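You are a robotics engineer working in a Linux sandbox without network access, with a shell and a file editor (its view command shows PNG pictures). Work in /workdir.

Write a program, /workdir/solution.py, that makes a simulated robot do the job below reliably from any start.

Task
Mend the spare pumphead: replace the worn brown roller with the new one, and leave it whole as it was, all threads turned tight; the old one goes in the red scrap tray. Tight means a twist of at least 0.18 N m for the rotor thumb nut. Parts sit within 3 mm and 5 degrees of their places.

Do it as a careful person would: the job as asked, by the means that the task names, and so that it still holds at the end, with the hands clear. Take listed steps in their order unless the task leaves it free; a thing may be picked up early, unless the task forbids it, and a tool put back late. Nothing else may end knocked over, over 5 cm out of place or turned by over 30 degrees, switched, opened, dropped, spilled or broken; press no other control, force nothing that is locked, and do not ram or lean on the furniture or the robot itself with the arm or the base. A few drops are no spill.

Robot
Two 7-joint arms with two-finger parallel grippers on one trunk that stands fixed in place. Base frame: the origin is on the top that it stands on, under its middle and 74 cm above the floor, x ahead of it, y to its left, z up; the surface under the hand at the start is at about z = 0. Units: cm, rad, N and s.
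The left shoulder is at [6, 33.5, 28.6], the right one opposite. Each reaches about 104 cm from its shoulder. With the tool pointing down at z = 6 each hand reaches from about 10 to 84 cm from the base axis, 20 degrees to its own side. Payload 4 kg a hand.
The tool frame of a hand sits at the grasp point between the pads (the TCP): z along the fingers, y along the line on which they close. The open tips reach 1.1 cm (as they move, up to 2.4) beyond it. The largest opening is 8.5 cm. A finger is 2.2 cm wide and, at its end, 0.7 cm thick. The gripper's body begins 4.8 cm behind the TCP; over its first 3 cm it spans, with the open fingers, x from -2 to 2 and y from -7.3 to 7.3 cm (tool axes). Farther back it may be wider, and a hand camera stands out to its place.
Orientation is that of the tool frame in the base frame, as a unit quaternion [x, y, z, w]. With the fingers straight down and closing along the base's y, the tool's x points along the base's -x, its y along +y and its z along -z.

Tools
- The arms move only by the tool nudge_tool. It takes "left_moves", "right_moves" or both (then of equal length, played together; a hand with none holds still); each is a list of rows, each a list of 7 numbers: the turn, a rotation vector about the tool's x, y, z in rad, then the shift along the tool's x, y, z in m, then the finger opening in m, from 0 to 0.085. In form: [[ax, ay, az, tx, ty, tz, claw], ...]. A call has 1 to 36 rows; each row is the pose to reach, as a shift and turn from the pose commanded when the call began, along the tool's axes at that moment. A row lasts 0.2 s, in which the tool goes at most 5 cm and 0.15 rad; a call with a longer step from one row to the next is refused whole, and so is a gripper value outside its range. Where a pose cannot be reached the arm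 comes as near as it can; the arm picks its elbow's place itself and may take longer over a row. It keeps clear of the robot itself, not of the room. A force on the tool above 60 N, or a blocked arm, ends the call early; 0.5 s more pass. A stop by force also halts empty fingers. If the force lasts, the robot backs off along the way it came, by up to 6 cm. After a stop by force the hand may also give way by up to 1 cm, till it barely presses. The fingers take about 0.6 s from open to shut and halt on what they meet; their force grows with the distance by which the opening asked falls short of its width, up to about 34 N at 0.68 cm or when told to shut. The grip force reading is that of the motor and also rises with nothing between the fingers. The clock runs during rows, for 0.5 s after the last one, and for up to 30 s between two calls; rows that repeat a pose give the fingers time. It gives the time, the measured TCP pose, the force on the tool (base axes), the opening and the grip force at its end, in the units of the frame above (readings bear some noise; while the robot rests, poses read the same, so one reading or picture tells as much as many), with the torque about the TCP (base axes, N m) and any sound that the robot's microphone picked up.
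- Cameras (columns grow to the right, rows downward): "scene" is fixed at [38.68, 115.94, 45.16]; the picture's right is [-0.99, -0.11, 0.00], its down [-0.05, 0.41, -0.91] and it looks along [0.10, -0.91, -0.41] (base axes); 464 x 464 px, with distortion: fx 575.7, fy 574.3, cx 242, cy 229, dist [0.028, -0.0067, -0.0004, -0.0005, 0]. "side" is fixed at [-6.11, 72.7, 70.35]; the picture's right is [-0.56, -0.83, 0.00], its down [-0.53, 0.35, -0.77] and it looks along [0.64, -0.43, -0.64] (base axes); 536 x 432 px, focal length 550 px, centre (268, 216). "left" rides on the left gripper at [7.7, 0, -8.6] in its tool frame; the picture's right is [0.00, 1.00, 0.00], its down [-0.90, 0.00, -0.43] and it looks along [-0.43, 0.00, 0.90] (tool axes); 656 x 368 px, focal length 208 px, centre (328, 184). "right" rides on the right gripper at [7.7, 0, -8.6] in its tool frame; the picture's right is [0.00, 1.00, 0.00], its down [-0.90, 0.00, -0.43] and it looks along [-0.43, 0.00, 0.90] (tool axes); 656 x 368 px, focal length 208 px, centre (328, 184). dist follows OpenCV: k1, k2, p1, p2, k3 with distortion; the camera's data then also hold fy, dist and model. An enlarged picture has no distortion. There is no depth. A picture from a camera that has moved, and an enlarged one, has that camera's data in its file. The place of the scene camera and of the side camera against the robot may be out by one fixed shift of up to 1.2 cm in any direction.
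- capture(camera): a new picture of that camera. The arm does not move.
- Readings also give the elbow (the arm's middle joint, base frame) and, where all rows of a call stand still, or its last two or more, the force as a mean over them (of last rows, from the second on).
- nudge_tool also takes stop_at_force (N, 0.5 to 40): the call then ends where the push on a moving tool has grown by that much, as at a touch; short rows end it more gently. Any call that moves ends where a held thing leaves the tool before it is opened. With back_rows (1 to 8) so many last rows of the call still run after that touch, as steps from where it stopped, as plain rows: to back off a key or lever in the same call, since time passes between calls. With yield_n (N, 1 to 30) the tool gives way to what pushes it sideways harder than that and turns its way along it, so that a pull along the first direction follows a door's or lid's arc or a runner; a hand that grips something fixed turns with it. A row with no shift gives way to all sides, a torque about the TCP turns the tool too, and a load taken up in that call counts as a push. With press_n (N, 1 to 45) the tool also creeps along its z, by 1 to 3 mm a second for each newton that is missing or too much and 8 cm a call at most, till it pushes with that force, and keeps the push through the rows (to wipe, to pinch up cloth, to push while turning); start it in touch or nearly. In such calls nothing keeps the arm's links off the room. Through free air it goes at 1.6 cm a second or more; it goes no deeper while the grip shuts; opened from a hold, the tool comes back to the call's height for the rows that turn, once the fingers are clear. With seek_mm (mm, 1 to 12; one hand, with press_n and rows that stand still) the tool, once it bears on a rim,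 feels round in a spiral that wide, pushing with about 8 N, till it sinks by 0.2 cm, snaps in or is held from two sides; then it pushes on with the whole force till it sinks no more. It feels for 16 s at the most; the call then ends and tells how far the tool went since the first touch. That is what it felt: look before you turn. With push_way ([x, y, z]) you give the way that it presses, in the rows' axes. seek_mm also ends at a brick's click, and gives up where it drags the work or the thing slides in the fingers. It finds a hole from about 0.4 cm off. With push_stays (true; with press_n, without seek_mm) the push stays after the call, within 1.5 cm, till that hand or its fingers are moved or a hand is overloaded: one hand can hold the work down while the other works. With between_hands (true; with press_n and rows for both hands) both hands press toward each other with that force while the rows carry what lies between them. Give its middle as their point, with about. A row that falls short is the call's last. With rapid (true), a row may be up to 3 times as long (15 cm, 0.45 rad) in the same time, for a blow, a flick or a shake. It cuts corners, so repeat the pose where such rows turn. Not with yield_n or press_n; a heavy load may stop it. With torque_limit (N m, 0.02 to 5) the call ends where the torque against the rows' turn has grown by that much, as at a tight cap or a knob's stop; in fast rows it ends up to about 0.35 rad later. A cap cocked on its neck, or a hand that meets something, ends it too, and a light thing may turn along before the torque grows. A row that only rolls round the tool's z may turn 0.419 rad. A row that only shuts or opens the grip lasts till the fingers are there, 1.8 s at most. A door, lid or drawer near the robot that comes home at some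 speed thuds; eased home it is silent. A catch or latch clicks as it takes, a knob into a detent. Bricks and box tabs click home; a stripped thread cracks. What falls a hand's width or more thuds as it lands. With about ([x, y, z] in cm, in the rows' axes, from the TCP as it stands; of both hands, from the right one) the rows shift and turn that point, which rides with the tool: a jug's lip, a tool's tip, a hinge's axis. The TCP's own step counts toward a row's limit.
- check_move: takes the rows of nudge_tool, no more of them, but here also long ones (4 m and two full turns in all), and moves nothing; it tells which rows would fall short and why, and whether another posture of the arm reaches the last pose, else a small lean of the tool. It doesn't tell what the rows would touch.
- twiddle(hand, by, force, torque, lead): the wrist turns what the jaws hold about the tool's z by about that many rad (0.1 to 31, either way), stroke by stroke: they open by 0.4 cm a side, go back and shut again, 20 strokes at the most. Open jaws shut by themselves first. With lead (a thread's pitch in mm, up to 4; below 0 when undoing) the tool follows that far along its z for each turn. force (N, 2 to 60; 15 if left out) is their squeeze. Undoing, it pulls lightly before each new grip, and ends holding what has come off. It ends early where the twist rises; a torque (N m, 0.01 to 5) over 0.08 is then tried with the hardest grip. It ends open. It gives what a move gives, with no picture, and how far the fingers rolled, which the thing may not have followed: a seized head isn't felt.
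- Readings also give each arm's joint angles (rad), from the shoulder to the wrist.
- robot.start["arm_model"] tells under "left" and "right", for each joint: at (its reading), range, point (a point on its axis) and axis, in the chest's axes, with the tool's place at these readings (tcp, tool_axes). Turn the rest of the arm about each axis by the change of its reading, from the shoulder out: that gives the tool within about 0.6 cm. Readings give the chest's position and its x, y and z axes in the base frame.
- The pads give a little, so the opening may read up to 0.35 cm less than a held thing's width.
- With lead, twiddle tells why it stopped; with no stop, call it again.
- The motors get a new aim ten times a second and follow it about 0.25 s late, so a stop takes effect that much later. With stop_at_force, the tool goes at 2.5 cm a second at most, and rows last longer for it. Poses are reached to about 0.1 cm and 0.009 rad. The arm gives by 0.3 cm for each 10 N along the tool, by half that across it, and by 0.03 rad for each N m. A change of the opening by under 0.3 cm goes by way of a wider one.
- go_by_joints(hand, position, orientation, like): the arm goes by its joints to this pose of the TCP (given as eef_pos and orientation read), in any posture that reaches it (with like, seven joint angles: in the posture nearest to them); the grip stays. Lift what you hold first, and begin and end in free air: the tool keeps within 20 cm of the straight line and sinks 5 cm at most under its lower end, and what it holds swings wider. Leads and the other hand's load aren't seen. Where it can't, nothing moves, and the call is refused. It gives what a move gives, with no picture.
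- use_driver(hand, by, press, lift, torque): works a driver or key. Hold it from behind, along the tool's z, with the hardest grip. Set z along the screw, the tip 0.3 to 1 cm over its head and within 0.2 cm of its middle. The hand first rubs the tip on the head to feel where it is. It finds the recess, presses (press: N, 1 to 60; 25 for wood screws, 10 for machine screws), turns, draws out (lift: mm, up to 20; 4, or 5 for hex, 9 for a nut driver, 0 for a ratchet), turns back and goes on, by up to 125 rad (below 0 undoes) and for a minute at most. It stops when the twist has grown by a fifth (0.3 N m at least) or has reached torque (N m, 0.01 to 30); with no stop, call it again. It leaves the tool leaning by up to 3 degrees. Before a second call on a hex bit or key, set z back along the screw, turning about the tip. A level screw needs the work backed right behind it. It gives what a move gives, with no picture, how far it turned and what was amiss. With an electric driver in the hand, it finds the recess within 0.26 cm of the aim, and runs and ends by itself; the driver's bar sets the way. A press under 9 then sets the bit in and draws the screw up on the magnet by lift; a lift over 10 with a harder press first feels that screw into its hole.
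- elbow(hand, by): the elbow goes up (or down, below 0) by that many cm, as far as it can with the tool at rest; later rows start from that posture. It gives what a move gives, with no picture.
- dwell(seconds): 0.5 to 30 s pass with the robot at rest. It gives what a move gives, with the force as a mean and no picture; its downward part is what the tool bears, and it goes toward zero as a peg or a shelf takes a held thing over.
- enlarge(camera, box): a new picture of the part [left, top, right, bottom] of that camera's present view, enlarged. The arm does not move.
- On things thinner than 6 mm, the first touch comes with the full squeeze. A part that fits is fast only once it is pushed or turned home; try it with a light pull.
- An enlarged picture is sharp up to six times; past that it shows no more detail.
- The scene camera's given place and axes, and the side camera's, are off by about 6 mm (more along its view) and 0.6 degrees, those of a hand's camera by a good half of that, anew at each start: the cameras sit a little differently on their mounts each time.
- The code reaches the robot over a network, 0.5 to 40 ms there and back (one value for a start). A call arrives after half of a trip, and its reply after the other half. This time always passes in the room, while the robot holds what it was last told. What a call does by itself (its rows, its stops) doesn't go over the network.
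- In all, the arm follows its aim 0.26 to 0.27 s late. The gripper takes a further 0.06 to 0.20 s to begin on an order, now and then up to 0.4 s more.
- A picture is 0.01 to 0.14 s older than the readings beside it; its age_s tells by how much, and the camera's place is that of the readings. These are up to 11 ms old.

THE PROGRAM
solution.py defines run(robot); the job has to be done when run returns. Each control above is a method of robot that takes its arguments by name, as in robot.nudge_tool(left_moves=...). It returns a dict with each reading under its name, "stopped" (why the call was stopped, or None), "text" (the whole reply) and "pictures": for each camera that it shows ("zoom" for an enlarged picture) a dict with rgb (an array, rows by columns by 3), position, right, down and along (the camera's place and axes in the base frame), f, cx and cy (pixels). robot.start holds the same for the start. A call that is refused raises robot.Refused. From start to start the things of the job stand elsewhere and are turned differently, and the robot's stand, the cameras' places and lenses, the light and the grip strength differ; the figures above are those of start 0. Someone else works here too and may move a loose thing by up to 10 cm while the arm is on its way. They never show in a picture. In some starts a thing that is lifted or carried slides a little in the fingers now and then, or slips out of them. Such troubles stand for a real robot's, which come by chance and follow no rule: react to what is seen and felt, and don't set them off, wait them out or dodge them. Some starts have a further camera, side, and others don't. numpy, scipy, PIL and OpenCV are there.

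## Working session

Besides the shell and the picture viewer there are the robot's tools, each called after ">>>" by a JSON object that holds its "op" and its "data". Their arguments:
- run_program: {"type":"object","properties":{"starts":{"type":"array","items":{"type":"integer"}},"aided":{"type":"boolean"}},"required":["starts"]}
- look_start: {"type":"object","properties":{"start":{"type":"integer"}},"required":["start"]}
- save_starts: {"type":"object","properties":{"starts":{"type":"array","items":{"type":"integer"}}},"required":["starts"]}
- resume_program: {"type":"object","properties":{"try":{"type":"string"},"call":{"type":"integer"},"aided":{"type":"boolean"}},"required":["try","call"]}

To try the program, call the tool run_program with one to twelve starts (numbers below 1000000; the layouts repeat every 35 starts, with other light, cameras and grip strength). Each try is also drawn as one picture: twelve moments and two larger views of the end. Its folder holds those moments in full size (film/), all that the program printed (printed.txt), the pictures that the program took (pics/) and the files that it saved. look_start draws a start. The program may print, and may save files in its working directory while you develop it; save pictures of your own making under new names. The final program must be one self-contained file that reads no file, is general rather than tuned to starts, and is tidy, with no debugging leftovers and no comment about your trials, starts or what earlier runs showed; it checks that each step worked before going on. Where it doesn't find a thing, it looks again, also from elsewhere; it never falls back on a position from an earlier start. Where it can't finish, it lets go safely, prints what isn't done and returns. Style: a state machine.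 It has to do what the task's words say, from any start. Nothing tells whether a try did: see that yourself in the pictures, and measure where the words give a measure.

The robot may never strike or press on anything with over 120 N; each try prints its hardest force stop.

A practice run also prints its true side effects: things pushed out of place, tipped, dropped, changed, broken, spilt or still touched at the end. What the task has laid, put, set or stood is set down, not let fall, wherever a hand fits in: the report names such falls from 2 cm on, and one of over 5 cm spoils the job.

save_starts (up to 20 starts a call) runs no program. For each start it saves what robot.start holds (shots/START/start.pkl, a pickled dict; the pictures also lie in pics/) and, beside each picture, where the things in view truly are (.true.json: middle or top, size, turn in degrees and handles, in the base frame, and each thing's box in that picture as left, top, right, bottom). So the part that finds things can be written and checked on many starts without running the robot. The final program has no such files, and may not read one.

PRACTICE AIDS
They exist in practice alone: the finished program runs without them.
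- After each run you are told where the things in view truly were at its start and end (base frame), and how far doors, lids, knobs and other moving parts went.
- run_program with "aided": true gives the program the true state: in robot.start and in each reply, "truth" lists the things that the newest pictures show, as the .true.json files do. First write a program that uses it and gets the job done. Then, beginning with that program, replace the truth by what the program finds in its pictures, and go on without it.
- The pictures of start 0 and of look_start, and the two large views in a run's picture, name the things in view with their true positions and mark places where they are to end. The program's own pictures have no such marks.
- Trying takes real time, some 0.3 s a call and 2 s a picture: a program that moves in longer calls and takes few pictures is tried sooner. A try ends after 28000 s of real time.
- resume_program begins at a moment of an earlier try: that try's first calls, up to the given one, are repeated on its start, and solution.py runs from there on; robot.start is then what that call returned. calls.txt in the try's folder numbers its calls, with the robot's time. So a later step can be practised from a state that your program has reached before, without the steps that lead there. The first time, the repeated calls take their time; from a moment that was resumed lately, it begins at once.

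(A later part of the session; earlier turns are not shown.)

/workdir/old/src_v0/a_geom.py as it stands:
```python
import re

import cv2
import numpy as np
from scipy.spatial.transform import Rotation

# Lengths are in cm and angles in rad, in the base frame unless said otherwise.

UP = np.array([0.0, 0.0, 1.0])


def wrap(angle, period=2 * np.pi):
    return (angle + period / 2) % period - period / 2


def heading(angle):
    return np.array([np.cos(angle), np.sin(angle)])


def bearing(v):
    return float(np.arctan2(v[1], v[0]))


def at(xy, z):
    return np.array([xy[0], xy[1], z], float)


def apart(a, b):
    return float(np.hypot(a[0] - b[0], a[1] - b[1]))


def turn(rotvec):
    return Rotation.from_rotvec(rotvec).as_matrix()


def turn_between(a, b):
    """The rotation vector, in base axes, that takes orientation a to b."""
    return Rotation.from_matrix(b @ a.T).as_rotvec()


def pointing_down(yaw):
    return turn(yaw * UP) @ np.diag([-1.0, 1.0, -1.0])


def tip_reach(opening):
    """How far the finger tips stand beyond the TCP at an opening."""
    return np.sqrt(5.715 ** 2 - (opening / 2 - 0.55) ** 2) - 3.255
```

```bash
cd /workdir; grep -n -A22 '== reach_loose disc' runs/012_start0/notes.txt | cut -c1-230 | head -40; echo; grep -A16 -m1 '== reach_loose new' runs/012_start20/notes.txt | cut -c1-230;  grep -B6 -A8 '!!.*thumb' runs/012_start20/notes.txt | cut -c1-230
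```

```text
109: 197  400.7 == reach_loose disc left
110- 198  400.7    choose left [34.91 53.56  2.1   5.33  0.  ] polar [35.47  1.57] clear 5.65
111- 200  402.9    judge disc 15 [34.89 53.58  0.    0.    0.    2.19] 0.96 d 
112- 203  406.4    judge disc 15 [34.9  53.57  0.01  0.    0.    2.19] 0.99 d 
113- 206  411.6 == lift disc left
114- 206  411.6 == mount disc left
115- 207  411.6    choose left [43.05 36.76  8.11 -1.48  0.  ] polar [37.23  1.56] clear 0.41
116- 209  414.4    head [ 0.01  0.07  0.    0.    0.   -0.  ]
117- 210  414.4    judge disc 1 [ 0.22 -0.01 -2.09  0.   -0.01  3.14] 0.92 d [ 0.1  -0.01  0.02  0.   -0.    0.  ]
118- 210  414.4    judge disc 14 [ 0.18 -0.01 -2.02  0.   -0.02  3.14] 0.97 d 
119- 210  414.4    hold [ 0.22 -0.01 -2.09  0.   -0.01  3.14] w 5.56
120- 212  417.4   nudge_tool {'stop_at_force': 4} [43.06, 36.89, 11.41] F [-0.3, 0.0, -0.1] w 3.69 j7 -1.07  stopped in row 6 (left hand): the held thing left the tool
121- 212  417.4 !! Trouble('the disc met something on its way down')
122- 212  417.4 == recover disc left
123- 215  422.5 == hunt disc left
124- 219  423.7    judge disc 15 [93.92 17.16  0.    0.    0.   -0.97] 0.16 d 
125- 220  423.7    judge disc 15 [ 8.75 49.1   0.    0.    0.   -0.86] 0.10 d 
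126- 224  426.1    judge disc 15 [ 6.65 46.92 -0.    0.    0.    0.44] 0.08 d 
127- 225  426.1    judge disc 15 [92.97 17.07 -0.    0.    0.   -0.98] 0.12 d 
128- 230  433.8    judge disc 15 [10.47 50.73  0.    0.    0.    0.71] 0.09 d 
129- 231  433.8    judge disc 15 [26.95 63.27  0.    0.    0.    1.01] 0.03 d 
130- 236  443.1    judge disc 15 [70.81 66.66  0.    0.    0.   -0.75] 0.17 d 
131- 237  443.1    judge disc 15 [ 65.16 -12.13   0.     0.     0.    -0.71] 0.15 d 

 155  335.4 == reach_loose new roller left
 156  335.4    choose left [15.92 -0.78  3.12  3.73 -0.2 ] polar [35.19  1.87] clear -0.18
 158  338.9    judge new roller 1 [14.58 -2.17  1.   -0.93  1.44  0.  ] 0.29 d [ 0.04 -0.48 -0.    0.    0.05  0.  ]
 158  338.9 == hunt new roller left
 162  340.1    judge new roller 1 [15.15 -0.44 -0.    0.    0.    0.  ] 0.18 d [-0.47  0.92 -0.    0.    0.    0.  ]
 162  340.1    judge new roller 10 [14.45 -1.63  1.   -0.85  1.32  0.  ] 0.49 d 
 163  340.1    judge new roller 1 [16.88  7.67  0.    0.    0.    0.  ] 0.19 d [-0.81 -1.31  0.    0.    0.    0.  ]
 163  340.1    judge new roller 10 [17.25  9.48  1.    1.44  0.94  0.  ] 0.53 d 
 164  340.1    judge new roller 1 [24.98 -3.3   0.    0.    0.    0.  ] 0.16 d [-0.85  0.22  0.    0.    0.    0.  ]
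 164  340.1    judge new roller 10 [24.87 -2.01  1.    1.19  0.78  0.  ] 0.55 d 
 164  340.1 == reach_loose new roller left
 165  340.1    choose left [25.77 -3.39  3.43  2.15 -0.2 ] polar [41.4   0.08] clear 0.13
 167  344.6    judge new roller 1 [24.82 -2.    1.    1.24  0.81  0.  ] 0.27 d [-0.05  0.02 -0.    0.05  0.03  0.  ]
 167  344.6 == hunt new roller left
 171  345.9    judge new roller 1 [15.86 -1.64  0.    0.    0.    0.  ] 0.23 d [ 0.34 -0.15  0.    0.    0.    0.  ]
 171  345.9    judge new roller 10 [15.17 -2.56  1.   -1.48  0.34  0.  ] 0.59 d 
 171  345.9 == reach_loose new roller left
  52   52.5 == unscrew thumb nut left
  57  121.2   twiddle {'by': -31, 'lead': -1.0, 'force': 25, 'torque': 0.6} [21.76, 2.76, 10.69] F [0.2, 0.1, 0.6] w 3.84 j7 -3.07 -14.31 
  60  192.0   twiddle {'by': -31, 'lead': -1.0, 'force': 25, 'torque': 0.6} [21.75, 2.76, 10.92] F [-0.5, 0.1, 0.0] w 3.84 j7 -3.07 -14.31 
  63  244.9   twiddle {'by': -31, 'lead': -1.0, 'force': 25, 'torque': 0.6} [21.73, 2.79, 11.67] F [0.5, 0.3, 0.6] w 2.49 j7 -3.00 -11.17 it has come off its thread and is still held
  63  244.9 == lift thumb nut left
  64  245.8 == set_aside thumb nut left
  83  245.8 !! Trouble('the place of the thumb nut is out of reach')
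  83  245.8 == recover thumb nut left
  85  249.2 == set_aside thumb nut left
  86  249.2    choose left [ 18.06 -13.96   2.7    3.64   0.  ] polar [48.47  1.82] clear 5.30
  89  253.5    judge thumb nut 1 [ 0.01  0.04 -2.68 -0.01 -0.    0.54] 0.91 d [-0.07  0.04  0.02  0.   -0.    0.  ]
  89  253.5    judge thumb nut 14 [-0.03  0.04 -2.61 -0.01 -0.02  0.54] 0.86 d 
  89  253.5    hold [ 0.01  0.04 -2.68 -0.01 -0.    0.54] w 2.49
  92  258.9   nudge_tool {'stop_at_force': 3} [18.01, -13.93, 2.74] F [0.0, -1.1, -0.6] w 2.49 j7 -1.29  stopped in row 9 (left hand): touch
  95  262.3    judge thumb nut 1 [ 17.97 -14.02   0.01   0.     0.    -2.09] 0.88 d [-0.03 -0.02  0.01  0.    0.    0.  ]
```

```bash
cd /workdir && ls -la . src runs | head -100 && wc -l src/*.py
```

```text
.:
total 160
drwxr-xr-x 10 agent agent  4096 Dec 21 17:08 .
drwxr-xr-x 22 root  root   4096 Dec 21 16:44 ..
drwxr-xr-x  2 agent agent  4096 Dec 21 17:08 __pycache__
-rw-r--r--  1 agent agent  2705 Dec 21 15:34 base_dev.py
-rw-r--r--  1 agent agent  1588 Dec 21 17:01 dev.py
-rw-r--r--  1 agent agent   371 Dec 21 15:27 lib_dev.py
-rwxr-xr-x  1 agent agent   257 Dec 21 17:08 mk.sh
-rw-r--r--  1 agent agent   784 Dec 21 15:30 mont.py
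drwxr-xr-x  3 agent agent  4096 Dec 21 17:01 old
drwxr-xr-x  2 agent agent  4096 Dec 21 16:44 pics
drwxr-xr-x 20 agent agent  4096 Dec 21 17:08 runs
-rw-r--r--  1 agent agent   743 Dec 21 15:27 sheet.py
drwxr-xr-x 37 agent agent  4096 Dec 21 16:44 shots
-rw-r--r--  1 agent agent 66626 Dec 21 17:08 solution.py
drwxr-xr-x  2 agent agent  4096 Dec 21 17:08 src
drwxr-xr-x  3 agent agent  4096 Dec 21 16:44 start0
-rw-r--r--  1 agent agent  1745 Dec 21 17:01 t1.py
-rw-r--r--  1 agent agent  3219 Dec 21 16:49 t2.py
-rw-r--r--  1 agent agent   282 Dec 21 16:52 t3.py
-rw-r--r--  1 agent agent  1794 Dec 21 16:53 t4.py
-rw-r--r--  1 agent agent  1111 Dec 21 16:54 t5.py
-rw-r--r--  1 agent agent  2006 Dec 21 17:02 t6.py
-rw-r--r--  1 agent agent  1785 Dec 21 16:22 topdown.py
drwxr-xr-x  2 agent agent  4096 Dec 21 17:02 view

runs:
total 80
drwxr-xr-x 20 agent agent 4096 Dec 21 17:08 .
drwxr-xr-x 10 agent agent 4096 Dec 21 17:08 ..
drwxr-xr-x  2 agent agent 4096 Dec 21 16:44 003_start0
drwxr-xr-x  2 agent agent 4096 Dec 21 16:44 004_start0
drwxr-xr-x  2 agent agent 4096 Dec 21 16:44 005_start0
drwxr-xr-x  2 agent agent 4096 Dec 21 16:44 006_start0
drwxr-xr-x  2 agent agent 4096 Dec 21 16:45 007_start0
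drwxr-xr-x  2 agent agent 4096 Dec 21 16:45 008_start0
drwxr-xr-x  2 agent agent 4096 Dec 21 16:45 009_start0
drwxr-xr-x  2 agent agent 4096 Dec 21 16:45 010_start0
drwxr-xr-x  2 agent agent 4096 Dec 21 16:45 011_start1
drwxr-xr-x  2 agent agent 4096 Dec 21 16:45 011_start17
drwxr-xr-x  2 agent agent 4096 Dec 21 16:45 011_start20
drwxr-xr-x  2 agent agent 4096 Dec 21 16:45 011_start23
drwxr-xr-x  2 agent agent 4096 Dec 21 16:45 011_start30
drwxr-xr-x  2 agent agent 4096 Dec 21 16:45 011_start5
drwxr-xr-x  4 agent agent 4096 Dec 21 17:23 012_start0
drwxr-xr-x  4 agent agent 4096 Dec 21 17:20 012_start20
drwxr-xr-x  4 agent agent 4096 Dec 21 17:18 012_start23
drwxr-xr-x  4 agent agent 4096 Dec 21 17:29 012_start5

src:
total 88
drwxr-xr-x  2 agent agent  4096 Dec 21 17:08 .
drwxr-xr-x 10 agent agent  4096 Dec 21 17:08 ..
-rw-r--r--  1 agent agent  2820 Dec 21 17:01 a_geom.py
-rw-r--r--  1 agent agent  5423 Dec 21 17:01 b_view.py
-rw-r--r--  1 agent agent  6171 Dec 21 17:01 c_fit.py
-rw-r--r--  1 agent agent  6445 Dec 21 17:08 d_things.py
-rw-r--r--  1 agent agent  9182 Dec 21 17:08 e_hand.py
-rw-r--r--  1 agent agent  7045 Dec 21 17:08 f_scene.py
-rw-r--r--  1 agent agent 25871 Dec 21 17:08 g_job.py
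-rw-r--r--  1 agent agent  3669 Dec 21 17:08 z_dev.py
  100 src/a_geom.py
  118 src/b_view.py
  121 src/c_fit.py
  131 src/d_things.py
  192 src/e_hand.py
  137 src/f_scene.py
  554 src/g_job.py
   60 src/z_dev.py
 1413 total
```

```bash
cd /workdir && cat src/a_geom.py src/b_view.py src/c_fit.py
```

```text
"""Replaces the worn roller of the spare pumphead.

Lengths are in cm and angles in rad, in the base frame unless said otherwise.
A pose is [x, y, z, tilt about x, tilt about y, yaw] of the middle of a thing's foot.
A stance is [x, y, z, yaw, pitch] of a hand. The hand's frame sits at the TCP, with z toward
the wrist, y along the closing line and the camera on the side of -x.
"""
from collections import namedtuple
from functools import cached_property

import cv2
import numpy as np
from scipy.optimize import least_squares
from scipy.spatial.transform import Rotation


class Trouble(Exception):
    """Something did not go as it should; the step may be tried again."""


# ---------------------------------------------------------------- geometry

UP = np.array([0.0, 0.0, 1.0])
TOOL_AXES = np.diag([-1.0, 1.0, -1.0])      # the tool's axes in the hand's frame

Post = namedtuple("Post", "x y radius low high")    # an upright cylinder that takes up room


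def wrap(angle, period=2 * np.pi):
    return (angle + period / 2) % period - period / 2


def heading(angle):
    return np.array([np.cos(angle), np.sin(angle)])


def bearing(v):
    return float(np.arctan2(v[1], v[0]))


def at(xy, z):
    return np.array([xy[0], xy[1], z], float)


def apart(a, b):
    return float(np.hypot(a[0] - b[0], a[1] - b[1]))


def turn(rotvec):
    return Rotation.from_rotvec(rotvec).as_matrix()


def rotvec_of(axes):
    return Rotation.from_matrix(axes).as_rotvec()


def pose_at(xy, z=0.0, yaw=0.0):
    return np.array([xy[0], xy[1], z, 0.0, 0.0, yaw])


def axes_of(pose):
    return turn([pose[3], pose[4], 0.0]) @ turn(pose[5] * UP)


def pose_from(place, axes):
    x, y, z = axes[:, 2]
    tilt = np.arctan2(np.hypot(x, y), z) * heading(bearing((-y, x)))
    return np.array([*place, *tilt, bearing((turn([*tilt, 0.0]).T @ axes)[:, 0])])


def tilt_of(pose):
    return float(np.hypot(pose[3], pose[4]))


def placed(points, pose):
    return points @ axes_of(pose).T + pose[:3]


def hand_axes(yaw, pitch):
    return turn(yaw * UP) @ turn([0.0, pitch, 0.0])


def tip_reach(opening):
    """How far the finger tips stand beyond the TCP at an opening."""
    return np.sqrt(5.715 ** 2 - (opening / 2 - 0.55) ** 2) - 3.255


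def in_sight(points, eye, posts):
    """Which points none of the posts hides from the eye."""
    seen = np.ones(points.shape[:-1], bool)
    ray = eye - points + 1e-9
    for post in posts:
        ends = [np.clip((z - points[..., 2]) / ray[..., 2], 0, 1) for z in (post.low, post.high)]
        off = points[..., :2] - (post.x, post.y)
        nearest = np.clip(-(off * ray[..., :2]).sum(-1) / (ray[..., :2] ** 2).sum(-1), *ends)
        gap = np.linalg.norm(off + nearest[..., None] * ray[..., :2], axis=-1)
        seen &= (ends[1] <= ends[0]) | (gap > post.radius)
    return seen


# ---------------------------------------------------------------- pictures

# Colours are told against the table's, as logarithms, so that the light and the camera's cast drop out.
Tint = namedtuple("Tint", "red red_spread green green_spread darkest lightest")
TABLE = Tint(0.0, 0.13, 0.0, 0.06, -0.5, 9.0)
WHITE = Tint(0.29, 0.15, -0.01, 0.07, -0.15, 9.0)
STEEL = Tint(0.26, 0.18, 0.0, 0.08, -0.7, 9.0)
BLACK = Tint(0.28, 0.3, -0.01, 0.12, -9.0, -0.45)
BRASS = Tint(1.35, 0.8, 0.29, 0.22, -9.0, 9.0)
BROWN = Tint(0.94, 0.42, -0.03, 0.15, -9.0, 9.0)
NAVY = Tint(-0.03, 0.22, -0.07, 0.07, -9.0, -0.3)
RED = Tint(1.2, 0.7, -0.46, 0.26, -9.0, 9.0)
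GREEN = Tint(-0.04, 0.35, 0.55, 0.33, -9.0, 9.0)


def sample(image, pixels):
    grid = np.clip(pixels, -1e4, 1e4).astype(np.float32)
    grid = grid.reshape(-1, grid.shape[-2], 2)
    values = cv2.remap(image, grid, None, cv2.INTER_LINEAR, borderMode=cv2.BORDER_REPLICATE)
    return values.reshape(pixels.shape[:-1] + image.shape[2:])


class Camera:
    """A hand camera's place, axes and lens; the trim corrects how it sits on its mount."""

    def __init__(self, picture):
        u, _, vt = np.linalg.svd(np.array([picture[k] for k in ("right", "down", "along")], float).T)
        self.given_place, self.given_axes = np.array(picture["position"], float), u @ vt
        self.focal = float(picture["f"])
        self.middle = np.array([picture["cx"], picture["cy"]], float) - 0.5
        self.size = np.array(np.shape(picture["rgb"])[1::-1])
        self.trim = np.zeros(6)

    @property
    def place(self):
        return self.given_place + self.given_axes @ self.trim[:3]

    def refer_to(self, place, axes):
        """From now on the camera is told in this frame."""
        self.given_place, self.given_axes = (self.given_place - place) @ axes, axes.T @ self.given_axes

    def local(self, points):
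        return (points - self.place) @ (self.given_axes @ turn(self.trim[3:]))

    def project(self, points):
        local = self.local(points)
        return self.middle + self.focal * local[..., :2] / np.maximum(local[..., 2:], 1e-3)

    def scale(self, point):
        """Pixels per cm at a point."""
        return self.focal / max(self.local(point)[2], 1.0)


class View(Camera):
    """A picture by a hand camera, with the hand as it stood."""

    def __init__(self, picture, hand):
        super().__init__(picture)
        self.level = np.log(np.asarray(picture["rgb"], np.float32) + 12)
        self.trim, self.cast = hand.trim, hand.cast
        self.hand_place, self.hand_axes, self.opening = hand.place, hand.axes, hand.opening
        self.slopes = {}

    def ride_with_hand(self):
        self.refer_to(self.hand_place, self.hand_axes)
        self.hand_place, self.hand_axes = np.zeros(3), np.eye(3)
        return self

    def sees(self, points):
        """Which points lie in the picture and are not behind the hand itself."""
        pixel = self.project(points)
        seen = ((pixel > 3) & (pixel < self.size - 4)).all(-1)
        eye, local = ((p - self.hand_place) @ self.hand_axes for p in (self.place, points))
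        eye[1], local[..., 1] = 0.0, np.abs(local[..., 1])
        ray = local - eye + 1e-9
        tip, half = tip_reach(self.opening), self.opening / 2
        for low, high in (([-1.3, half + 0.03, -tip - 0.2], [1.3, half + 1.5, 4.0]),
                          ([-2.2, half - 0.1, 3.4 - tip], [2.2, 7.8, 9.0]),
                          ([-2.5, -1.0, 4.4], [2.5, 5.0, 12.0])):
            a, b = (low - eye) / ray, (high - eye) / ray
            enter, leave = np.minimum(a, b).max(-1), np.maximum(a, b).min(-1)
            seen &= ~((enter < leave) & (enter < 1) & (leave > 0))
        return seen

    @cached_property
    def hues(self):
        """Red against blue, and green against both."""
        r, g, b = cv2.split(cv2.GaussianBlur(self.level, (0, 0), 0.8))
        return np.dstack([r - b, g - (r + b) / 2])

    @cached_property
    def brightness(self):
        """Brightness against that of the table nearby."""
        level = cv2.GaussianBlur(self.level.mean(2), (0, 0), 0.8)
        weight = self.hue_likeness(TABLE) * np.exp(2 * (level - level.max())) + 1e-6
        total, count = (cv2.blur(cv2.blur(image, (121, 121)), (121, 121)) for image in (weight * level, weight))
        return level - total / count

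    def hue_likeness(self, tint):
        off = (self.hues - self.cast - (tint.red, tint.green)) / (tint.red_spread, tint.green_spread)
        return np.exp(-(off ** 2).sum(2) ** 2).astype(np.float32)

    def likeness(self, tint):
        """How well each pixel has a tint, from 0 to 1."""
        within = np.minimum(self.brightness - tint.darkest, tint.lightest - self.brightness)
        return self.hue_likeness(tint) * np.clip(0.5 + 5 * within, 0, 1)

    def edge_strength(self, pixels, normals, blur):
        """The contrast of an edge with these normals at these pixels."""
        if blur not in self.slopes:
            level = cv2.GaussianBlur(self.level, (0, 0), blur)
            self.slopes[blur] = [cv2.Sobel(level, cv2.CV_32F, dx, 1 - dx, scale=(blur + 0.5) / 8) for dx in (1, 0)]
        gx, gy = (sample(slope, pixels) for slope in self.slopes[blur])
        nx, ny = normals[..., :1], normals[..., 1:]
        across, along = (np.linalg.norm(slope, axis=-1) for slope in (gx * nx + gy * ny, gy * nx - gx * ny))
        return np.maximum(across - 1.5 * along, 0)


# ---------------------------------------------------------------- outlines and their fit
# An outline is a function that gives, for an eye in the thing's own frame, rows of [point, tangent].

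def circle(radius, z, centre=(0.0, 0.0), count=36):
    a = (np.arange(count) + 0.5) * 2 * np.pi / count
    c, s, zero = np.cos(a), np.sin(a), np.zeros(count)
    return np.column_stack([centre[0] + radius * c, centre[1] + radius * s, zero + z, -s, c, zero])


def polygon(apothem, z, sides, count):
    rows = []
    for k in range(sides):
        out, along = heading(2 * np.pi * k / sides), heading(2 * np.pi * k / sides + np.pi / 2)
        for t in np.linspace(-0.85, 0.85, count) * apothem * np.tan(np.pi / sides):
            rows.append([*(apothem * out + t * along), z, *along, 0.0])
    return np.array(rows)


def contour(rim, low, high, eye):
    """Of an upright prism with this rim, the parts of its upper and lower edge that bound it."""
    facing = (eye[0] - rim[:, 0]) * rim[:, 4] - (eye[1] - rim[:, 1]) * rim[:, 3] > 0
    return np.vstack([rim[facing != (eye[2] > high)] + [0, 0, high, 0, 0, 0],
                      rim[facing == (eye[2] > low)] + [0, 0, low, 0, 0, 0]])


def drum(radius, low, high, eye):
    """The contour of an upright cylinder with eased edges."""
    rows = [contour(circle(radius - 0.04, 0.0), low + 0.03, high - 0.03, eye)]
    distance = np.hypot(eye[0], eye[1])
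    if distance > 1.5 * radius:
        for side in (-1, 1):
            flank = radius * heading(bearing(eye) + side * np.arccos(radius / distance))
            rows += [[*flank, z, 0, 0, 1] for z in np.arange(low + 0.2, high - 0.1, 0.3)]
    return np.vstack(rows)


def visible_outline(view, outline, pose, posts):
    """The outline's points that show in a view, in the thing's frame, and their normals in the picture."""
    axes = axes_of(pose)
    rows = outline((view.place - pose[:3]) @ axes)
    points = placed(rows[:, :3], pose)
    seen = view.sees(points) & in_sight(points, view.place, posts)
    tangents = (view.project(points + 0.01 * rows[:, 3:] @ axes.T) - view.project(points))[seen]
    tangents /= np.linalg.norm(tangents, axis=1, keepdims=True) + 1e-12
    return rows[seen, :3], tangents[:, ::-1] * (1, -1)


def support(strength):
    return strength ** 2 / (strength ** 2 + 0.025 ** 2)


def search(view, outline, poses, reach, posts=()):
    """Of these poses, each shifted level within a reach, the one whose outline lies best on the edges."""
    scale = view.scale(poses[0][:3])
    step = max(reach / 14, 1.5 / scale)
    blur = round(np.clip(0.6 * step * scale, 1, 4))
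    ticks = np.arange(-np.ceil(reach / step), np.ceil(reach / step) + 1) * step
    shifts = np.array([(x, y, 0.0) for x in ticks for y in ticks])
    best, best_score = poses[0], -1.0
    for pose in poses:
        points, normals = visible_outline(view, outline, pose, posts)
        if len(points) >= 12:
            pixels = view.project(placed(points, pose) + shifts[:, None])
            scores = support(view.edge_strength(pixels, normals, blur) / 2).mean(1)
            if scores.max() > best_score:
                best, best_score = pose + [*shifts[scores.argmax()], 0, 0, 0], scores.max()
    return best


def nearest_edges(view, pixels, normals, width):
    """Along each normal, the offset of the likeliest edge and the support that it gives."""
    offsets = np.arange(-np.ceil(width) - 1, np.ceil(width) + 1.1, 0.5)
    strength = view.edge_strength(pixels[:, None] + offsets[:, None] * normals[:, None], normals[:, None], 1)
    left, mid, right = strength[:, :-2], strength[:, 1:-1], strength[:, 2:]
    worth = ((mid >= left) & (mid > right)) * np.sqrt(mid) * np.exp(-(offsets[1:-1] / width) ** 2)
    pick = (np.arange(len(pixels)), worth.argmax(1))
    between = (left - right)[pick] / np.minimum(2 * (left - 2 * mid + right)[pick], -1e-9)
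    return offsets[1:-1][pick[1]] + 0.5 * np.clip(between, -1, 1), support(mid[pick]) * (worth[pick] > 0)


def fit(view, outline, pose, spread, posts=(), slack=0.2):
    """Pulls an outline onto the edges; spread tells how far each part of the pose may be off (0: not at all).

    Gives the pose and the share of the outline that lies on edges."""
    free = np.flatnonzero(spread)
    stiffness = 4 / np.array(spread, float)[free] ** 2
    first, pose, share = pose, pose.copy(), 0.0
    for reach in np.append(np.geomspace(slack, 0.08, 4), 0.08):
        points, normals = visible_outline(view, outline, pose, posts)
        if len(points) < 12:
            return pose, 0.0
        pixels, width = view.project(placed(points, pose)), max(reach * view.scale(pose[:3]), 2.0)
        gap, weight = nearest_edges(view, pixels, normals, width)
        slope = np.column_stack([((view.project(placed(points, pose + 1e-3 * np.eye(6)[k])) - pixels) * normals).sum(1)
                                 for k in free]) / 1e-3
        step = np.zeros(len(free))
        for _ in range(5):
            trust = weight / (1 + (2.5 * (gap - slope @ step) / width) ** 2) ** 2
            step = np.linalg.solve(slope.T * trust @ slope + np.diag(stiffness),
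                                   slope.T @ (trust * gap) + stiffness * (first - pose)[free])
        pose[free] += step
        share = float(np.mean(weight * (np.abs(gap - slope @ step) < 0.7 * width)))
    return pose, share


def fit_mount(views, outline, poses):
    """From the pose that one standing thing seems to have in each view: its true pose and the camera's trim."""
    points = [visible_outline(view, outline, pose, ())[0] for view, pose in zip(views, poses)]
    marks = [view.project(placed(p, pose)) for view, p, pose in zip(views, points, poses)]

    def misses(values):
        rows = [values[3:] / [0.25, 0.25, 0.6, 0.005, 0.005, 0.005]]
        for view, p, mark in zip(views, points, marks):
            view.trim = values[3:]
            rows.append(0.2 * (view.project(placed(p, pose_at(values, 0.0, values[2]))) - mark).ravel())
        return np.concatenate(rows)

    values = least_squares(misses, [*poses[0][[0, 1, 5]], *np.zeros(6)], loss="soft_l1", x_scale="jac").x
    return pose_at(values, 0.0, values[2]), values[3:]
```

```bash
cd /workdir && cat src/d_things.py src/e_hand.py
```

```text
# ---------------------------------------------------------------- the things

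PIN_CIRCLE, PIN_TOP, SHAFT_TOP = 2.1, 6.5, 8.5
THIRD = 2 * np.pi / 3


class Part:
    """A turned part of the pumphead: its shape, how it is gripped and mounted, and where it is."""

    def __init__(self, name, tint, radius, low, high, grip, seat, entry, bores=((0.0, 0.0),), bore=0.35, girth=None):
        self.name, self.tint = name, tint
        self.radius, self.low, self.high = radius, low, high    # the drum that the fingers take
        self.girth = girth or radius
        self.bores, self.bore = bores, bore
        self.grip = grip            # the TCP's height over its foot
        self.seat = seat            # its foot's height when mounted
        self.entry = entry          # its foot's height where it meets what it is mounted on
        self.pose = None
        self.mounted = False
        self.home = None            # its pose on the pumphead, in the pumphead's frame

    def outline(self, eye):
        rows = [drum(self.radius, self.low, self.high, eye)]
        if not 0 < eye[2] < self.high:
            rows += [circle(self.bore, self.high * (eye[2] > 0), centre, 14) for centre in self.bores]
        return np.vstack(rows)

    def middle(self, pose):
        """The middle of the drum."""
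        return placed((self.low + self.high) / 2 * UP, pose)

    def posts(self, pose, margin=0.0):
        if tilt_of(pose) > 0.3:
            x, y, z = placed(self.high / 2 * UP, pose)
            return [Post(x, y, np.hypot(self.girth, self.high / 2) + margin, z - self.girth, z + self.girth)]
        x, y, z = pose[:3]
        return [Post(x, y, self.girth + margin, z, z + (self.low or self.high)),
                Post(x, y, self.radius + margin, z, z + self.high)]


def make_parts():
    holes = [(0.0, 0.0)] + [PIN_CIRCLE * heading(k * THIRD) for k in range(3)]
    return (Part("cover", NAVY, 1.4, 7.1, 9.1, grip=9.7, seat=3.0, entry=4.0, bores=(), girth=4.75),
            Part("thumb nut", BLACK, 1.26, 0.7, 1.7, grip=2.7, seat=7.8, entry=SHAFT_TOP, bore=0.3),
            Part("collar", BRASS, 1.1, 0.0, 1.2, grip=2.65, seat=6.6, entry=SHAFT_TOP),
            Part("disc", STEEL, 2.8, 0.0, 0.6, grip=2.1, seat=6.0, entry=SHAFT_TOP, bores=holes),
            Part("worn roller", BROWN, 1.0, 0.0, 2.4, grip=3.5, seat=3.5, entry=PIN_TOP),
            Part("new roller", WHITE, 1.0, 0.0, 2.4, grip=3.5, seat=3.5, entry=PIN_TOP))


def body_outline(eye):
    """The pumphead's square plate and eight-sided body."""
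    rows = np.vstack([polygon(6.4, 1.0, 4, 16), contour(polygon(5.24, 0.0, 8, 7), 1.0, 2.95, eye)])
    return rows[in_sight(rows[:, :3], eye, [Post(0, 0, 5.1, 1.0, 2.9), Post(0, 0, 3.1, 3.0, 6.6)])]


def whole_outline(eye):
    """The same with the disc and the cover's knob."""
    rows = np.vstack([body_outline(eye), circle(2.8, 6.53)])
    return np.vstack([rows[in_sight(rows[:, :3], eye, [Post(0, 0, 1.5, 7.0, 12.1)])], drum(1.4, 10.1, 12.1, eye)])


# ---------------------------------------------------------------- the table

class Chart:
    """The table from above: how far it goes and where it is bare."""

    CELL = 0.5

    def __init__(self):
        self.grid = np.dstack(np.meshgrid(np.arange(-15, 95, self.CELL), np.arange(-95, 95, self.CELL), indexing="ij"))
        self.bare = np.zeros(self.grid.shape[:2], bool)
        self.top = np.zeros(self.grid.shape[:2], bool)

    def distances(self, xy):
        return np.linalg.norm(self.grid - np.asarray(xy)[:2], axis=2)

    def laid_out(self, view, image, z, posts=()):
        """A picture laid on the level z, and where that level was in sight."""
        points = np.dstack([self.grid, np.full(self.top.shape, float(z))])
        seen = view.sees(points) & (self.distances(view.place) < 2.2 * (view.place[2] - z))
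        seen[seen] = in_sight(points[seen], view.place, posts)
        return sample(image, view.project(points)), seen

    def cast_of(self, view):
        """The table's hue in a view: the commonest one in front of the robot."""
        hues, seen = self.laid_out(view, view.hues, 0.0)
        hues = hues[seen & (self.distances((20, 0)) < 35)]
        if len(hues) < 400:
            raise Trouble("the table is not in view")
        trials = hues[::len(hues) // 200]
        near = [(np.abs(hues - trial) < (0.05, 0.025)).all(1) for trial in trials]
        return hues[max(near, key=np.sum)].mean(0)

    def add(self, view, posts=(), renew=False):
        like, seen = self.laid_out(view, view.likeness(TABLE), 0.0, posts)
        self.bare = np.where(seen, like > 0.5, self.bare) if renew else self.bare | (seen & (like > 0.5))
        solid = cv2.morphologyEx((self.bare | self.top).astype(np.uint8), cv2.MORPH_OPEN, np.ones((7, 7), np.uint8))
        patches = cv2.findContours(solid, cv2.RETR_EXTERNAL, cv2.CHAIN_APPROX_SIMPLE)[0]
        if patches:
            hull = cv2.convexHull(max(patches, key=cv2.contourArea))
            self.top = cv2.fillConvexPoly(np.zeros_like(solid), hull, 1) > 0

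    def within(self, inner, outer):
        size = int(outer / self.CELL)
        radii = np.hypot(*np.mgrid[-size:size + 1, -size:size + 1]) * self.CELL
        return ((radii >= inner) & (radii <= outer)).astype(np.float32)

    def sightings(self, view, image, radius, z, posts=(), count=3):
        """The likeliest places on the table of a patch of this radius in a likeness picture."""
        like, seen = self.laid_out(view, image, z, posts)
        like, seen = like * seen, seen.astype(np.float32)
        core, ring = self.within(0, 0.85 * radius), self.within(1.6 * radius + 0.5, 1.6 * radius + 2.5)
        score = cv2.filter2D(like, -1, core / core.sum())
        score -= cv2.filter2D(like, -1, ring) / (cv2.filter2D(seen, -1, ring) + 1)
        score *= self.top
        places = []
        while len(places) < count and score.max() > 0.2:
            place = self.grid[np.unravel_index(score.argmax(), score.shape)]
            score[self.distances(place) < 2 * radius + 1] = 0
            for _ in range(3):
                weight = like * (self.distances(place) < 1.6 * radius + 0.5) + 1e-12
                place = np.tensordot(weight, self.grid, 2) / weight.sum()
            places.append(place)
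        return places

    def room(self, mask):
        """Each cell's distance from the edge of a mask."""
        return cv2.distanceTransform(mask.astype(np.uint8), cv2.DIST_L2, 5) * self.CELL


# ---------------------------------------------------------------- the hands

TRAVEL = 16.0       # the TCP's height on the way, with nothing tall in the fingers
MAX_TWIST = 2.45    # how far the wrist is turned either way from its middle


def raised(stance, by):
    return stance + [0, 0, by, 0, 0]


def hand_balls(opening):
    """The hand as balls [x, y, z, radius] in its own frame: fingers, links, body, camera, wrist."""
    half, tip = opening / 2, tip_reach(opening)
    side = np.array([[-0.6, half + 0.4, 0.5 - tip, 0.5], [0.6, half + 0.4, 0.5 - tip, 0.5], [0, half + 0.6, 2 - tip, 1.1],
                     [0, half + 1.5, 5.2 - tip, 1.9], [0, 5.4, 7.5, 2.0], [-6, 2.5, 16, 2.5]])
    return np.vstack([side, side * [1, -1, 1, 1], [-8.3, 0, 10.1, 2.3], [3.7, 0, 10.5, 2.3],
                      [[0, 0, z, 4.6] for z in (11, 18, 25, 32)]])


def clearance(stance, opening, posts):
    """The least gap between the hand and the posts."""
    balls = hand_balls(opening)
    centres = (stance[:3] + balls[:, :3] @ hand_axes(*stance[3:]).T)[:, None]
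    posts = np.array(posts)
    beside = np.maximum(np.linalg.norm(centres[..., :2] - posts[:, :2], axis=2) - posts[:, 2], 0)
    return float((np.hypot(beside, np.maximum(centres[..., 2] - posts[:, 4], 0)) - balls[:, 3:]).min())


class Hand:
    """One arm with its gripper and camera."""

    def __init__(self, robot, side):
        self.robot, self.side, self.reading = robot, side, robot.start
        model = robot.start["arm_model"][side]
        self.shoulder = at(model["point"][0], model["point"][1][2]) + robot.start["chest position"]
        self.wrist_sense = -np.sign(np.dot(model["axis"][6], model["tool_axes"][2]))
        self.aim = self.place, self.axes    # the pose that the arm is believed to be told
        self.gap = 8.5                      # the opening that the fingers are told
        self.camera = Camera(robot.start["pictures"][side])
        self.camera.refer_to(self.place, self.axes)
        self.trim, self.cast, self.calibrated = np.zeros(6), None, False
        _, azimuth, _, twist, _ = self.polar_now()
        self.rest = self.from_polar([30.0, azimuth, 51.0, np.clip(twist, -2.6, 2.6), 0.0])

    def read(self, name):
        return np.array(self.reading[f"{self.side}_{name}"], float)

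    @property
    def place(self):
        return self.read("eef_pos")

    @property
    def axes(self):
        return Rotation.from_quat(self.read("orientation")).as_matrix() @ TOOL_AXES

    @property
    def opening(self):
        return float(self.read("gripper_width"))

    @property
    def stance(self):
        place, axes = self.aim
        return np.array([*place, bearing((axes[1, 1], -axes[0, 1])), np.arctan2(-axes[2, 0], axes[2, 2])])

    # Ways are laid out as [radius, azimuth, z, twist, pitch] round the shoulder,
    # so that they keep their distance from it and the wrist stays within its range.

    def polar(self, stance):
        azimuth = bearing(stance[:3] - self.shoulder)
        return np.array([apart(stance, self.shoulder), azimuth, stance[2], wrap(stance[3] - azimuth - np.pi), stance[4]])

    def polar_now(self):
        polar, wrist = self.polar(self.stance), self.wrist_sense * self.read("joint angles")[6]
        polar[3] = wrist + wrap(polar[3] - wrist)
        return polar

    def from_polar(self, polar):
        radius, azimuth, z, twist, pitch = polar
        return np.array([*(self.shoulder[:2] + radius * heading(azimuth)), z, twist + azimuth + np.pi, pitch])

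    def over(self, xy, z, twist=None):
        """An upright stance as near over a place as the arm easily gets."""
        twist = np.clip(self.polar_now()[3], -2.0, 2.0) if twist is None else twist
        offset = np.asarray(xy)[:2] - self.shoulder[:2]
        return self.from_polar([np.clip(np.linalg.norm(offset), 23, 62), bearing(offset), z, twist, 0.0])

    def spans(self, stance):
        """Whether the wrist's distance from the shoulder and its twist are within the arm's range."""
        wrist = stance[:3] + 31 * hand_axes(*stance[3:])[:, 2]
        return 24.8 < np.linalg.norm(wrist - self.shoulder) < 71.5 and abs(self.polar(stance)[3]) <= MAX_TWIST + 0.01

    def route(self, stances, pace, turn_pace=0.13):
        corners, poses = [self.polar_now()] + [self.polar(stance) for stance in stances], []
        for a, b in zip(corners, corners[1:]):
            d = b - a
            length, angle = np.linalg.norm([d[0], d[1] * max(a[0], b[0]), d[2]]), np.hypot(d[1] + d[3], d[4])
            for share in np.linspace(0, 1, int(max(length / pace, angle / turn_pace)) + 2)[1:]:
                stance = self.from_polar(a + share * d)
                poses.append((stance[:3], hand_axes(*stance[3:])))
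        return poses

    def way_over(self, stance, height):
        """The corners of a way up to a height and across, ending over a stance."""
        here, there = self.stance, at(stance, max(stance[2], height))
        return [raised(here, height - here[2])] * int(here[2] < height - 1) + [np.array([*there, *stance[3:]])]

    def rows(self, poses):
        place, tool = self.aim[0], self.aim[1] @ TOOL_AXES
        rows, last = [], np.zeros(3)
        for there, axes in poses:
            short = rotvec_of(tool.T @ axes @ TOOL_AXES)
            long = short * (1 - 2 * np.pi / (np.linalg.norm(short) + 1e-9))
            last = long if np.linalg.norm(long - last) < np.linalg.norm(short - last) - 1 else short
            rows.append([*last.tolist(), *((there - place) @ tool / 100).tolist(), self.gap / 100])
        return {f"{self.side}_moves": rows}

    def can_reach(self, stance, height):
        poses = self.route(self.way_over(stance, height) + [stance], 14.0, 0.45)
        return "short" not in self.robot.check_move(**self.rows(poses[-36:]))["text"]

    def take_reading(self, reading):
        self.reading, self.aim = reading, None
        self.aim = self.place, self.axes
        return reading["stopped"]

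    def play(self, poses, **options):
        """Runs rows through these poses; gives why the call was stopped, if it was."""
        stopped = self.take_reading(self.robot.nudge_tool(**self.rows(poses), **options))
        if not stopped and "press_n" not in options and np.linalg.norm(self.place - poses[-1][0]) < 1.0:
            self.aim = poses[-1]
        return stopped

    def go(self, *stances, pace=3.5):
        """A move through free air. Half of what it misses by is taken as a bias and made up for in the next."""
        poses = self.route(stances, pace)
        for first in range(0, len(poses), 22):
            place, axes = poses[first:first + 22][-1]
            stopped = self.play(poses[first:first + 22])
            miss, turned = self.place - place, rotvec_of(self.axes @ axes.T)
            if stopped or np.linalg.norm(miss) > 1.0 or np.linalg.norm(turned) > 0.08:
                self.aim = self.place, self.axes
                raise Trouble(f"the {self.side} hand did not get to its place ({stopped or 'it fell short'})")
        self.aim = place + 0.5 * miss, turn(0.4 * turned) @ axes

    def travel(self, stance, height=TRAVEL):
        self.go(*self.way_over(stance, height))
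        out, elbow = heading(bearing(self.place - self.shoulder)), self.read("elbow") - self.shoulder
        if abs(out[0] * elbow[1] - out[1] * elbow[0]) > 15:
            self.take_reading(self.robot.elbow(hand=self.side, by=15))

    def settle(self, stance):
        for _ in range(3):
            self.go(stance, pace=1.5)
            if np.linalg.norm(self.place - stance[:3]) < 0.07:
                return

    def feel(self, rise, pace, force):
        """A move straight up or down that ends at a touch; tells whether it was ended."""
        place, axes = self.aim
        heights = np.linspace(0, rise, min(int(abs(rise) / pace), 35) + 2)[1:]
        return bool(self.play([(place + z * UP, axes) for z in heights], stop_at_force=force))

    def seek(self, width_mm):
        """Presses down and feels round for the hole."""
        down = -UP @ self.aim[1] @ TOOL_AXES
        self.play([self.aim] * 4, press_n=8, seek_mm=width_mm, push_way=down.tolist())

    def set_fingers(self, gap):
        self.gap = gap
        self.play([self.aim] * 2)

    def twiddle(self, **options):
        stopped = self.take_reading(self.robot.twiddle(hand=self.side, **options))
        self.gap = 0.0 if self.read("gripper_force") > 5 else self.opening
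        return stopped or ""

    def park(self):
        if np.linalg.norm(self.place - self.rest[:3]) > 1.0:
            self.travel(self.rest, 24.0)

    def look(self):
        return View(self.robot.capture(camera=self.side)["pictures"][self.side], self)

    def look_at(self, point, half):
        """An enlarged picture of what lies within half of a point."""
        local, size = (point - self.place) @ self.axes, self.camera.size
        reach = np.clip(half * self.camera.scale(local), 30, size[1] / 2)
        middle = np.clip(self.camera.project(local), reach, size - reach)
        box = [int(v) for v in (*(middle - reach), *(middle + reach))]
        return View(self.robot.enlarge(camera=self.side, box=box)["pictures"]["zoom"], self)
```

```bash
cd /workdir && cat src/f_scene.py
```

```text
# ---------------------------------------------------------------- what is known of the bench

class Bench:
    """Where the things are, and the looks that tell it."""

    def __init__(self, hands):
        self.hands, self.chart = hands, Chart()
        self.cover, self.nut, self.collar, self.disc, self.worn, self.new = self.parts = make_parts()
        self.head = None            # the pumphead's pose
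        self.scrap = None           # the middles of the red and the green tray
        self.spares = None

    def robot_posts(self):
        return [Post(*hand.shoulder[:2], 5.5, 0, 45) for hand in self.hands] + [Post(0, 0, 5.5, 0, 60)]

    def head_posts(self, margin=0.0):
        steps = ((9.0, 1.0), (5.7, 4.0), (3.1, 6.6), (0.3, SHAFT_TOP)) if self.head is not None else ()
        return [Post(*self.head[:2], radius + margin, 0, top) for radius, top in steps]

    def tray_posts(self):
        return [Post(*xy, radius, 0, top) for xy, radius, top in ((self.scrap, 7.8, 2.8), (self.spares, 6.7, 1.2))
                if xy is not None]

    def part_posts(self, but=None, margin=0.0):
        return [post for part in self.parts if part is not but and part.pose is not None
                for post in part.posts(part.pose, margin)]

    def obstacles(self, but=None):
        return self.robot_posts() + self.head_posts() + self.tray_posts() + self.part_posts(but)

    def floor(self, xy):
        """The height of what a loose part stands on at a place."""
        in_tray = any(tray is not None and apart(xy, tray) < 5.5 for tray in (self.scrap, self.spares))
        return 0.4 if in_tray else 0.0

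    def seat_of(self, part):
        return pose_from(placed(part.home[:3], self.head), axes_of(self.head) @ axes_of(part.home))

    def place_head(self, pose):
        self.head = pose
        for part in self.parts:
            if part.mounted:
                part.pose = self.seat_of(part)

    def set_mounted(self, part, home=None):
        part.home = part.home if home is None else home
        part.mounted, part.pose = True, self.seat_of(part)

    def free_spot(self, part, hands):
        """A bare place for a part, near the pumphead, with room for the fingers and easy to reach."""
        chart = self.chart
        free = chart.bare & chart.top
        for post in self.obstacles(but=part):
            free &= chart.distances(post) > post.radius + 6 * (post.high > 20)
        room = chart.room(free) - part.girth
        cost = chart.distances(self.head) + 4 * np.maximum(7 - room, 0) + 1000 * (room < 2.5)
        cost += 2 * np.maximum(14 - chart.room(chart.top), 0)
        for hand in hands:
            radius = chart.distances(hand.shoulder)
            cost += 3 * np.maximum(np.abs(radius - 46) - 14, 0) + 1000 * (np.abs(radius - 47) > 21)
        if cost.min() > 1000:
            raise Trouble(f"there is no room to set the {part.name} down")
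        return chart.grid[np.unravel_index(cost.argmin(), cost.shape)]

    def overview(self, hand, posts=()):
        view = hand.look()
        if hand.cast is None:
            view.cast = hand.cast = self.chart.cast_of(view)
        self.chart.add(view, self.robot_posts() + self.head_posts() + self.part_posts() + list(posts),
                       renew=self.head is not None and view.place[2] < 45)
        return view

    def see_head(self, hand, poses, reach, posts=()):
        """A close look for the pumphead near one of these poses."""
        view = hand.look_at(poses[0][:3] + 2 * UP, 8.5 + reach)
        posts = list(posts) + [Post(*poses[0][:2], 1.5, 7.0, 12.1 if self.cover.mounted else 9.5)]
        pose = search(view, body_outline, poses, reach, posts)
        pose, share = fit(view, body_outline, pose, [1, 1, 0 if hand.calibrated else 0.5, 0, 0, 0.1], posts, 0.3)
        return pose if share > 0.5 else None

    def spot_head(self, hand, view):
        other = 1 - view.likeness(TABLE) - view.hue_likeness(RED) - view.hue_likeness(GREEN)
        yaw = 0.0 if self.head is None else self.head[5]
        for xy in self.chart.sightings(view, other, 6.0, 1.5, self.robot_posts()):
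            pose = self.see_head(hand, [pose_at(xy, 0, yaw + a) for a in np.linspace(-0.75, 0.75, 16)], 3.0)
            if pose is not None:
                return pose_at(pose, 0.0, pose[5])
        return None

    def spot_tray(self, view, tint, posts=()):
        places = self.chart.sightings(view, view.likeness(tint), 5.0, 1.0, posts, count=1)
        return places[0] if places else None

    def judge(self, view, part, poses, reach, spread, posts=()):
        """Fits a part near one of these poses. Gives the pose, and how well outline and colour bear it out."""
        spread = np.array(spread, float)
        if len(part.bores) < 2:
            spread[5] = 0.0
        pose, share = fit(view, part.outline, search(view, part.outline, poses, reach, posts), spread, posts)
        body = placed(circle(0.6 * part.radius, part.high - 0.2, count=24)[:, :3], pose)
        body = body[view.sees(body) & in_sight(body, view.place, posts)]
        colour = sample(view.hue_likeness(part.tint), view.project(body)).mean() if len(body) > 4 else 0.0
        return pose, share * min(1.0, 0.3 + 2 * colour)

    def resting_poses(self, part, xy):
        """The ways in which a part can stand or lie at a place, in groups of one kind each."""
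        floor, yaw = self.floor(xy), 0.0 if part.pose is None else part.pose[5]
        if part is self.disc:
            return [[pose_at(xy, floor, yaw + a) for a in np.linspace(-1, 1, 15)]]
        groups = [[pose_at(xy, floor, yaw)]]
        if part is self.nut:
            groups.append([np.array([*xy[:2], floor + part.high, np.pi, 0.0, 0.0])])
        headings = np.arange(0, 2 * np.pi if part.low else np.pi, np.pi / 10)
        lying = [np.array([0, 0, 0, *(np.pi / 2 * heading(a)), 0.0]) for a in headings]
        groups.append([pose + [*(at(xy, floor + part.radius) - part.middle(pose)), 0, 0, 0] for pose in lying])
        return groups

    def see_part(self, hand, part, groups, reach):
        """A close look for a part near these groups of poses. Gives its pose, or None."""
        view = hand.look_at(part.middle(groups[0][0]), part.radius + reach + 1.5)
        best, best_score = None, 0.55
        for poses in groups:
            tilt = 0.2 if 0.3 < tilt_of(poses[0]) < 2.8 else 0.0
            pose, score = self.judge(view, part, poses, reach, [1, 1, 0.03 if hand.calibrated else 0.5, tilt, tilt, 0.2])
            if score > best_score:
                best, best_score = pose + [0, 0, poses[0][2] - pose[2], 0, 0, 0], score + 0.03
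        return best

    def spot_part(self, hand, view, part):
        posts = self.robot_posts() + self.head_posts(0.5) + self.part_posts(part, 0.5)
        for xy in self.chart.sightings(view, view.likeness(part.tint), part.radius, (part.low + part.high) / 2, posts):
            pose = self.see_part(hand, part, self.resting_poses(part, xy), 1.5)
            if pose is not None:
                return pose
        return None
```

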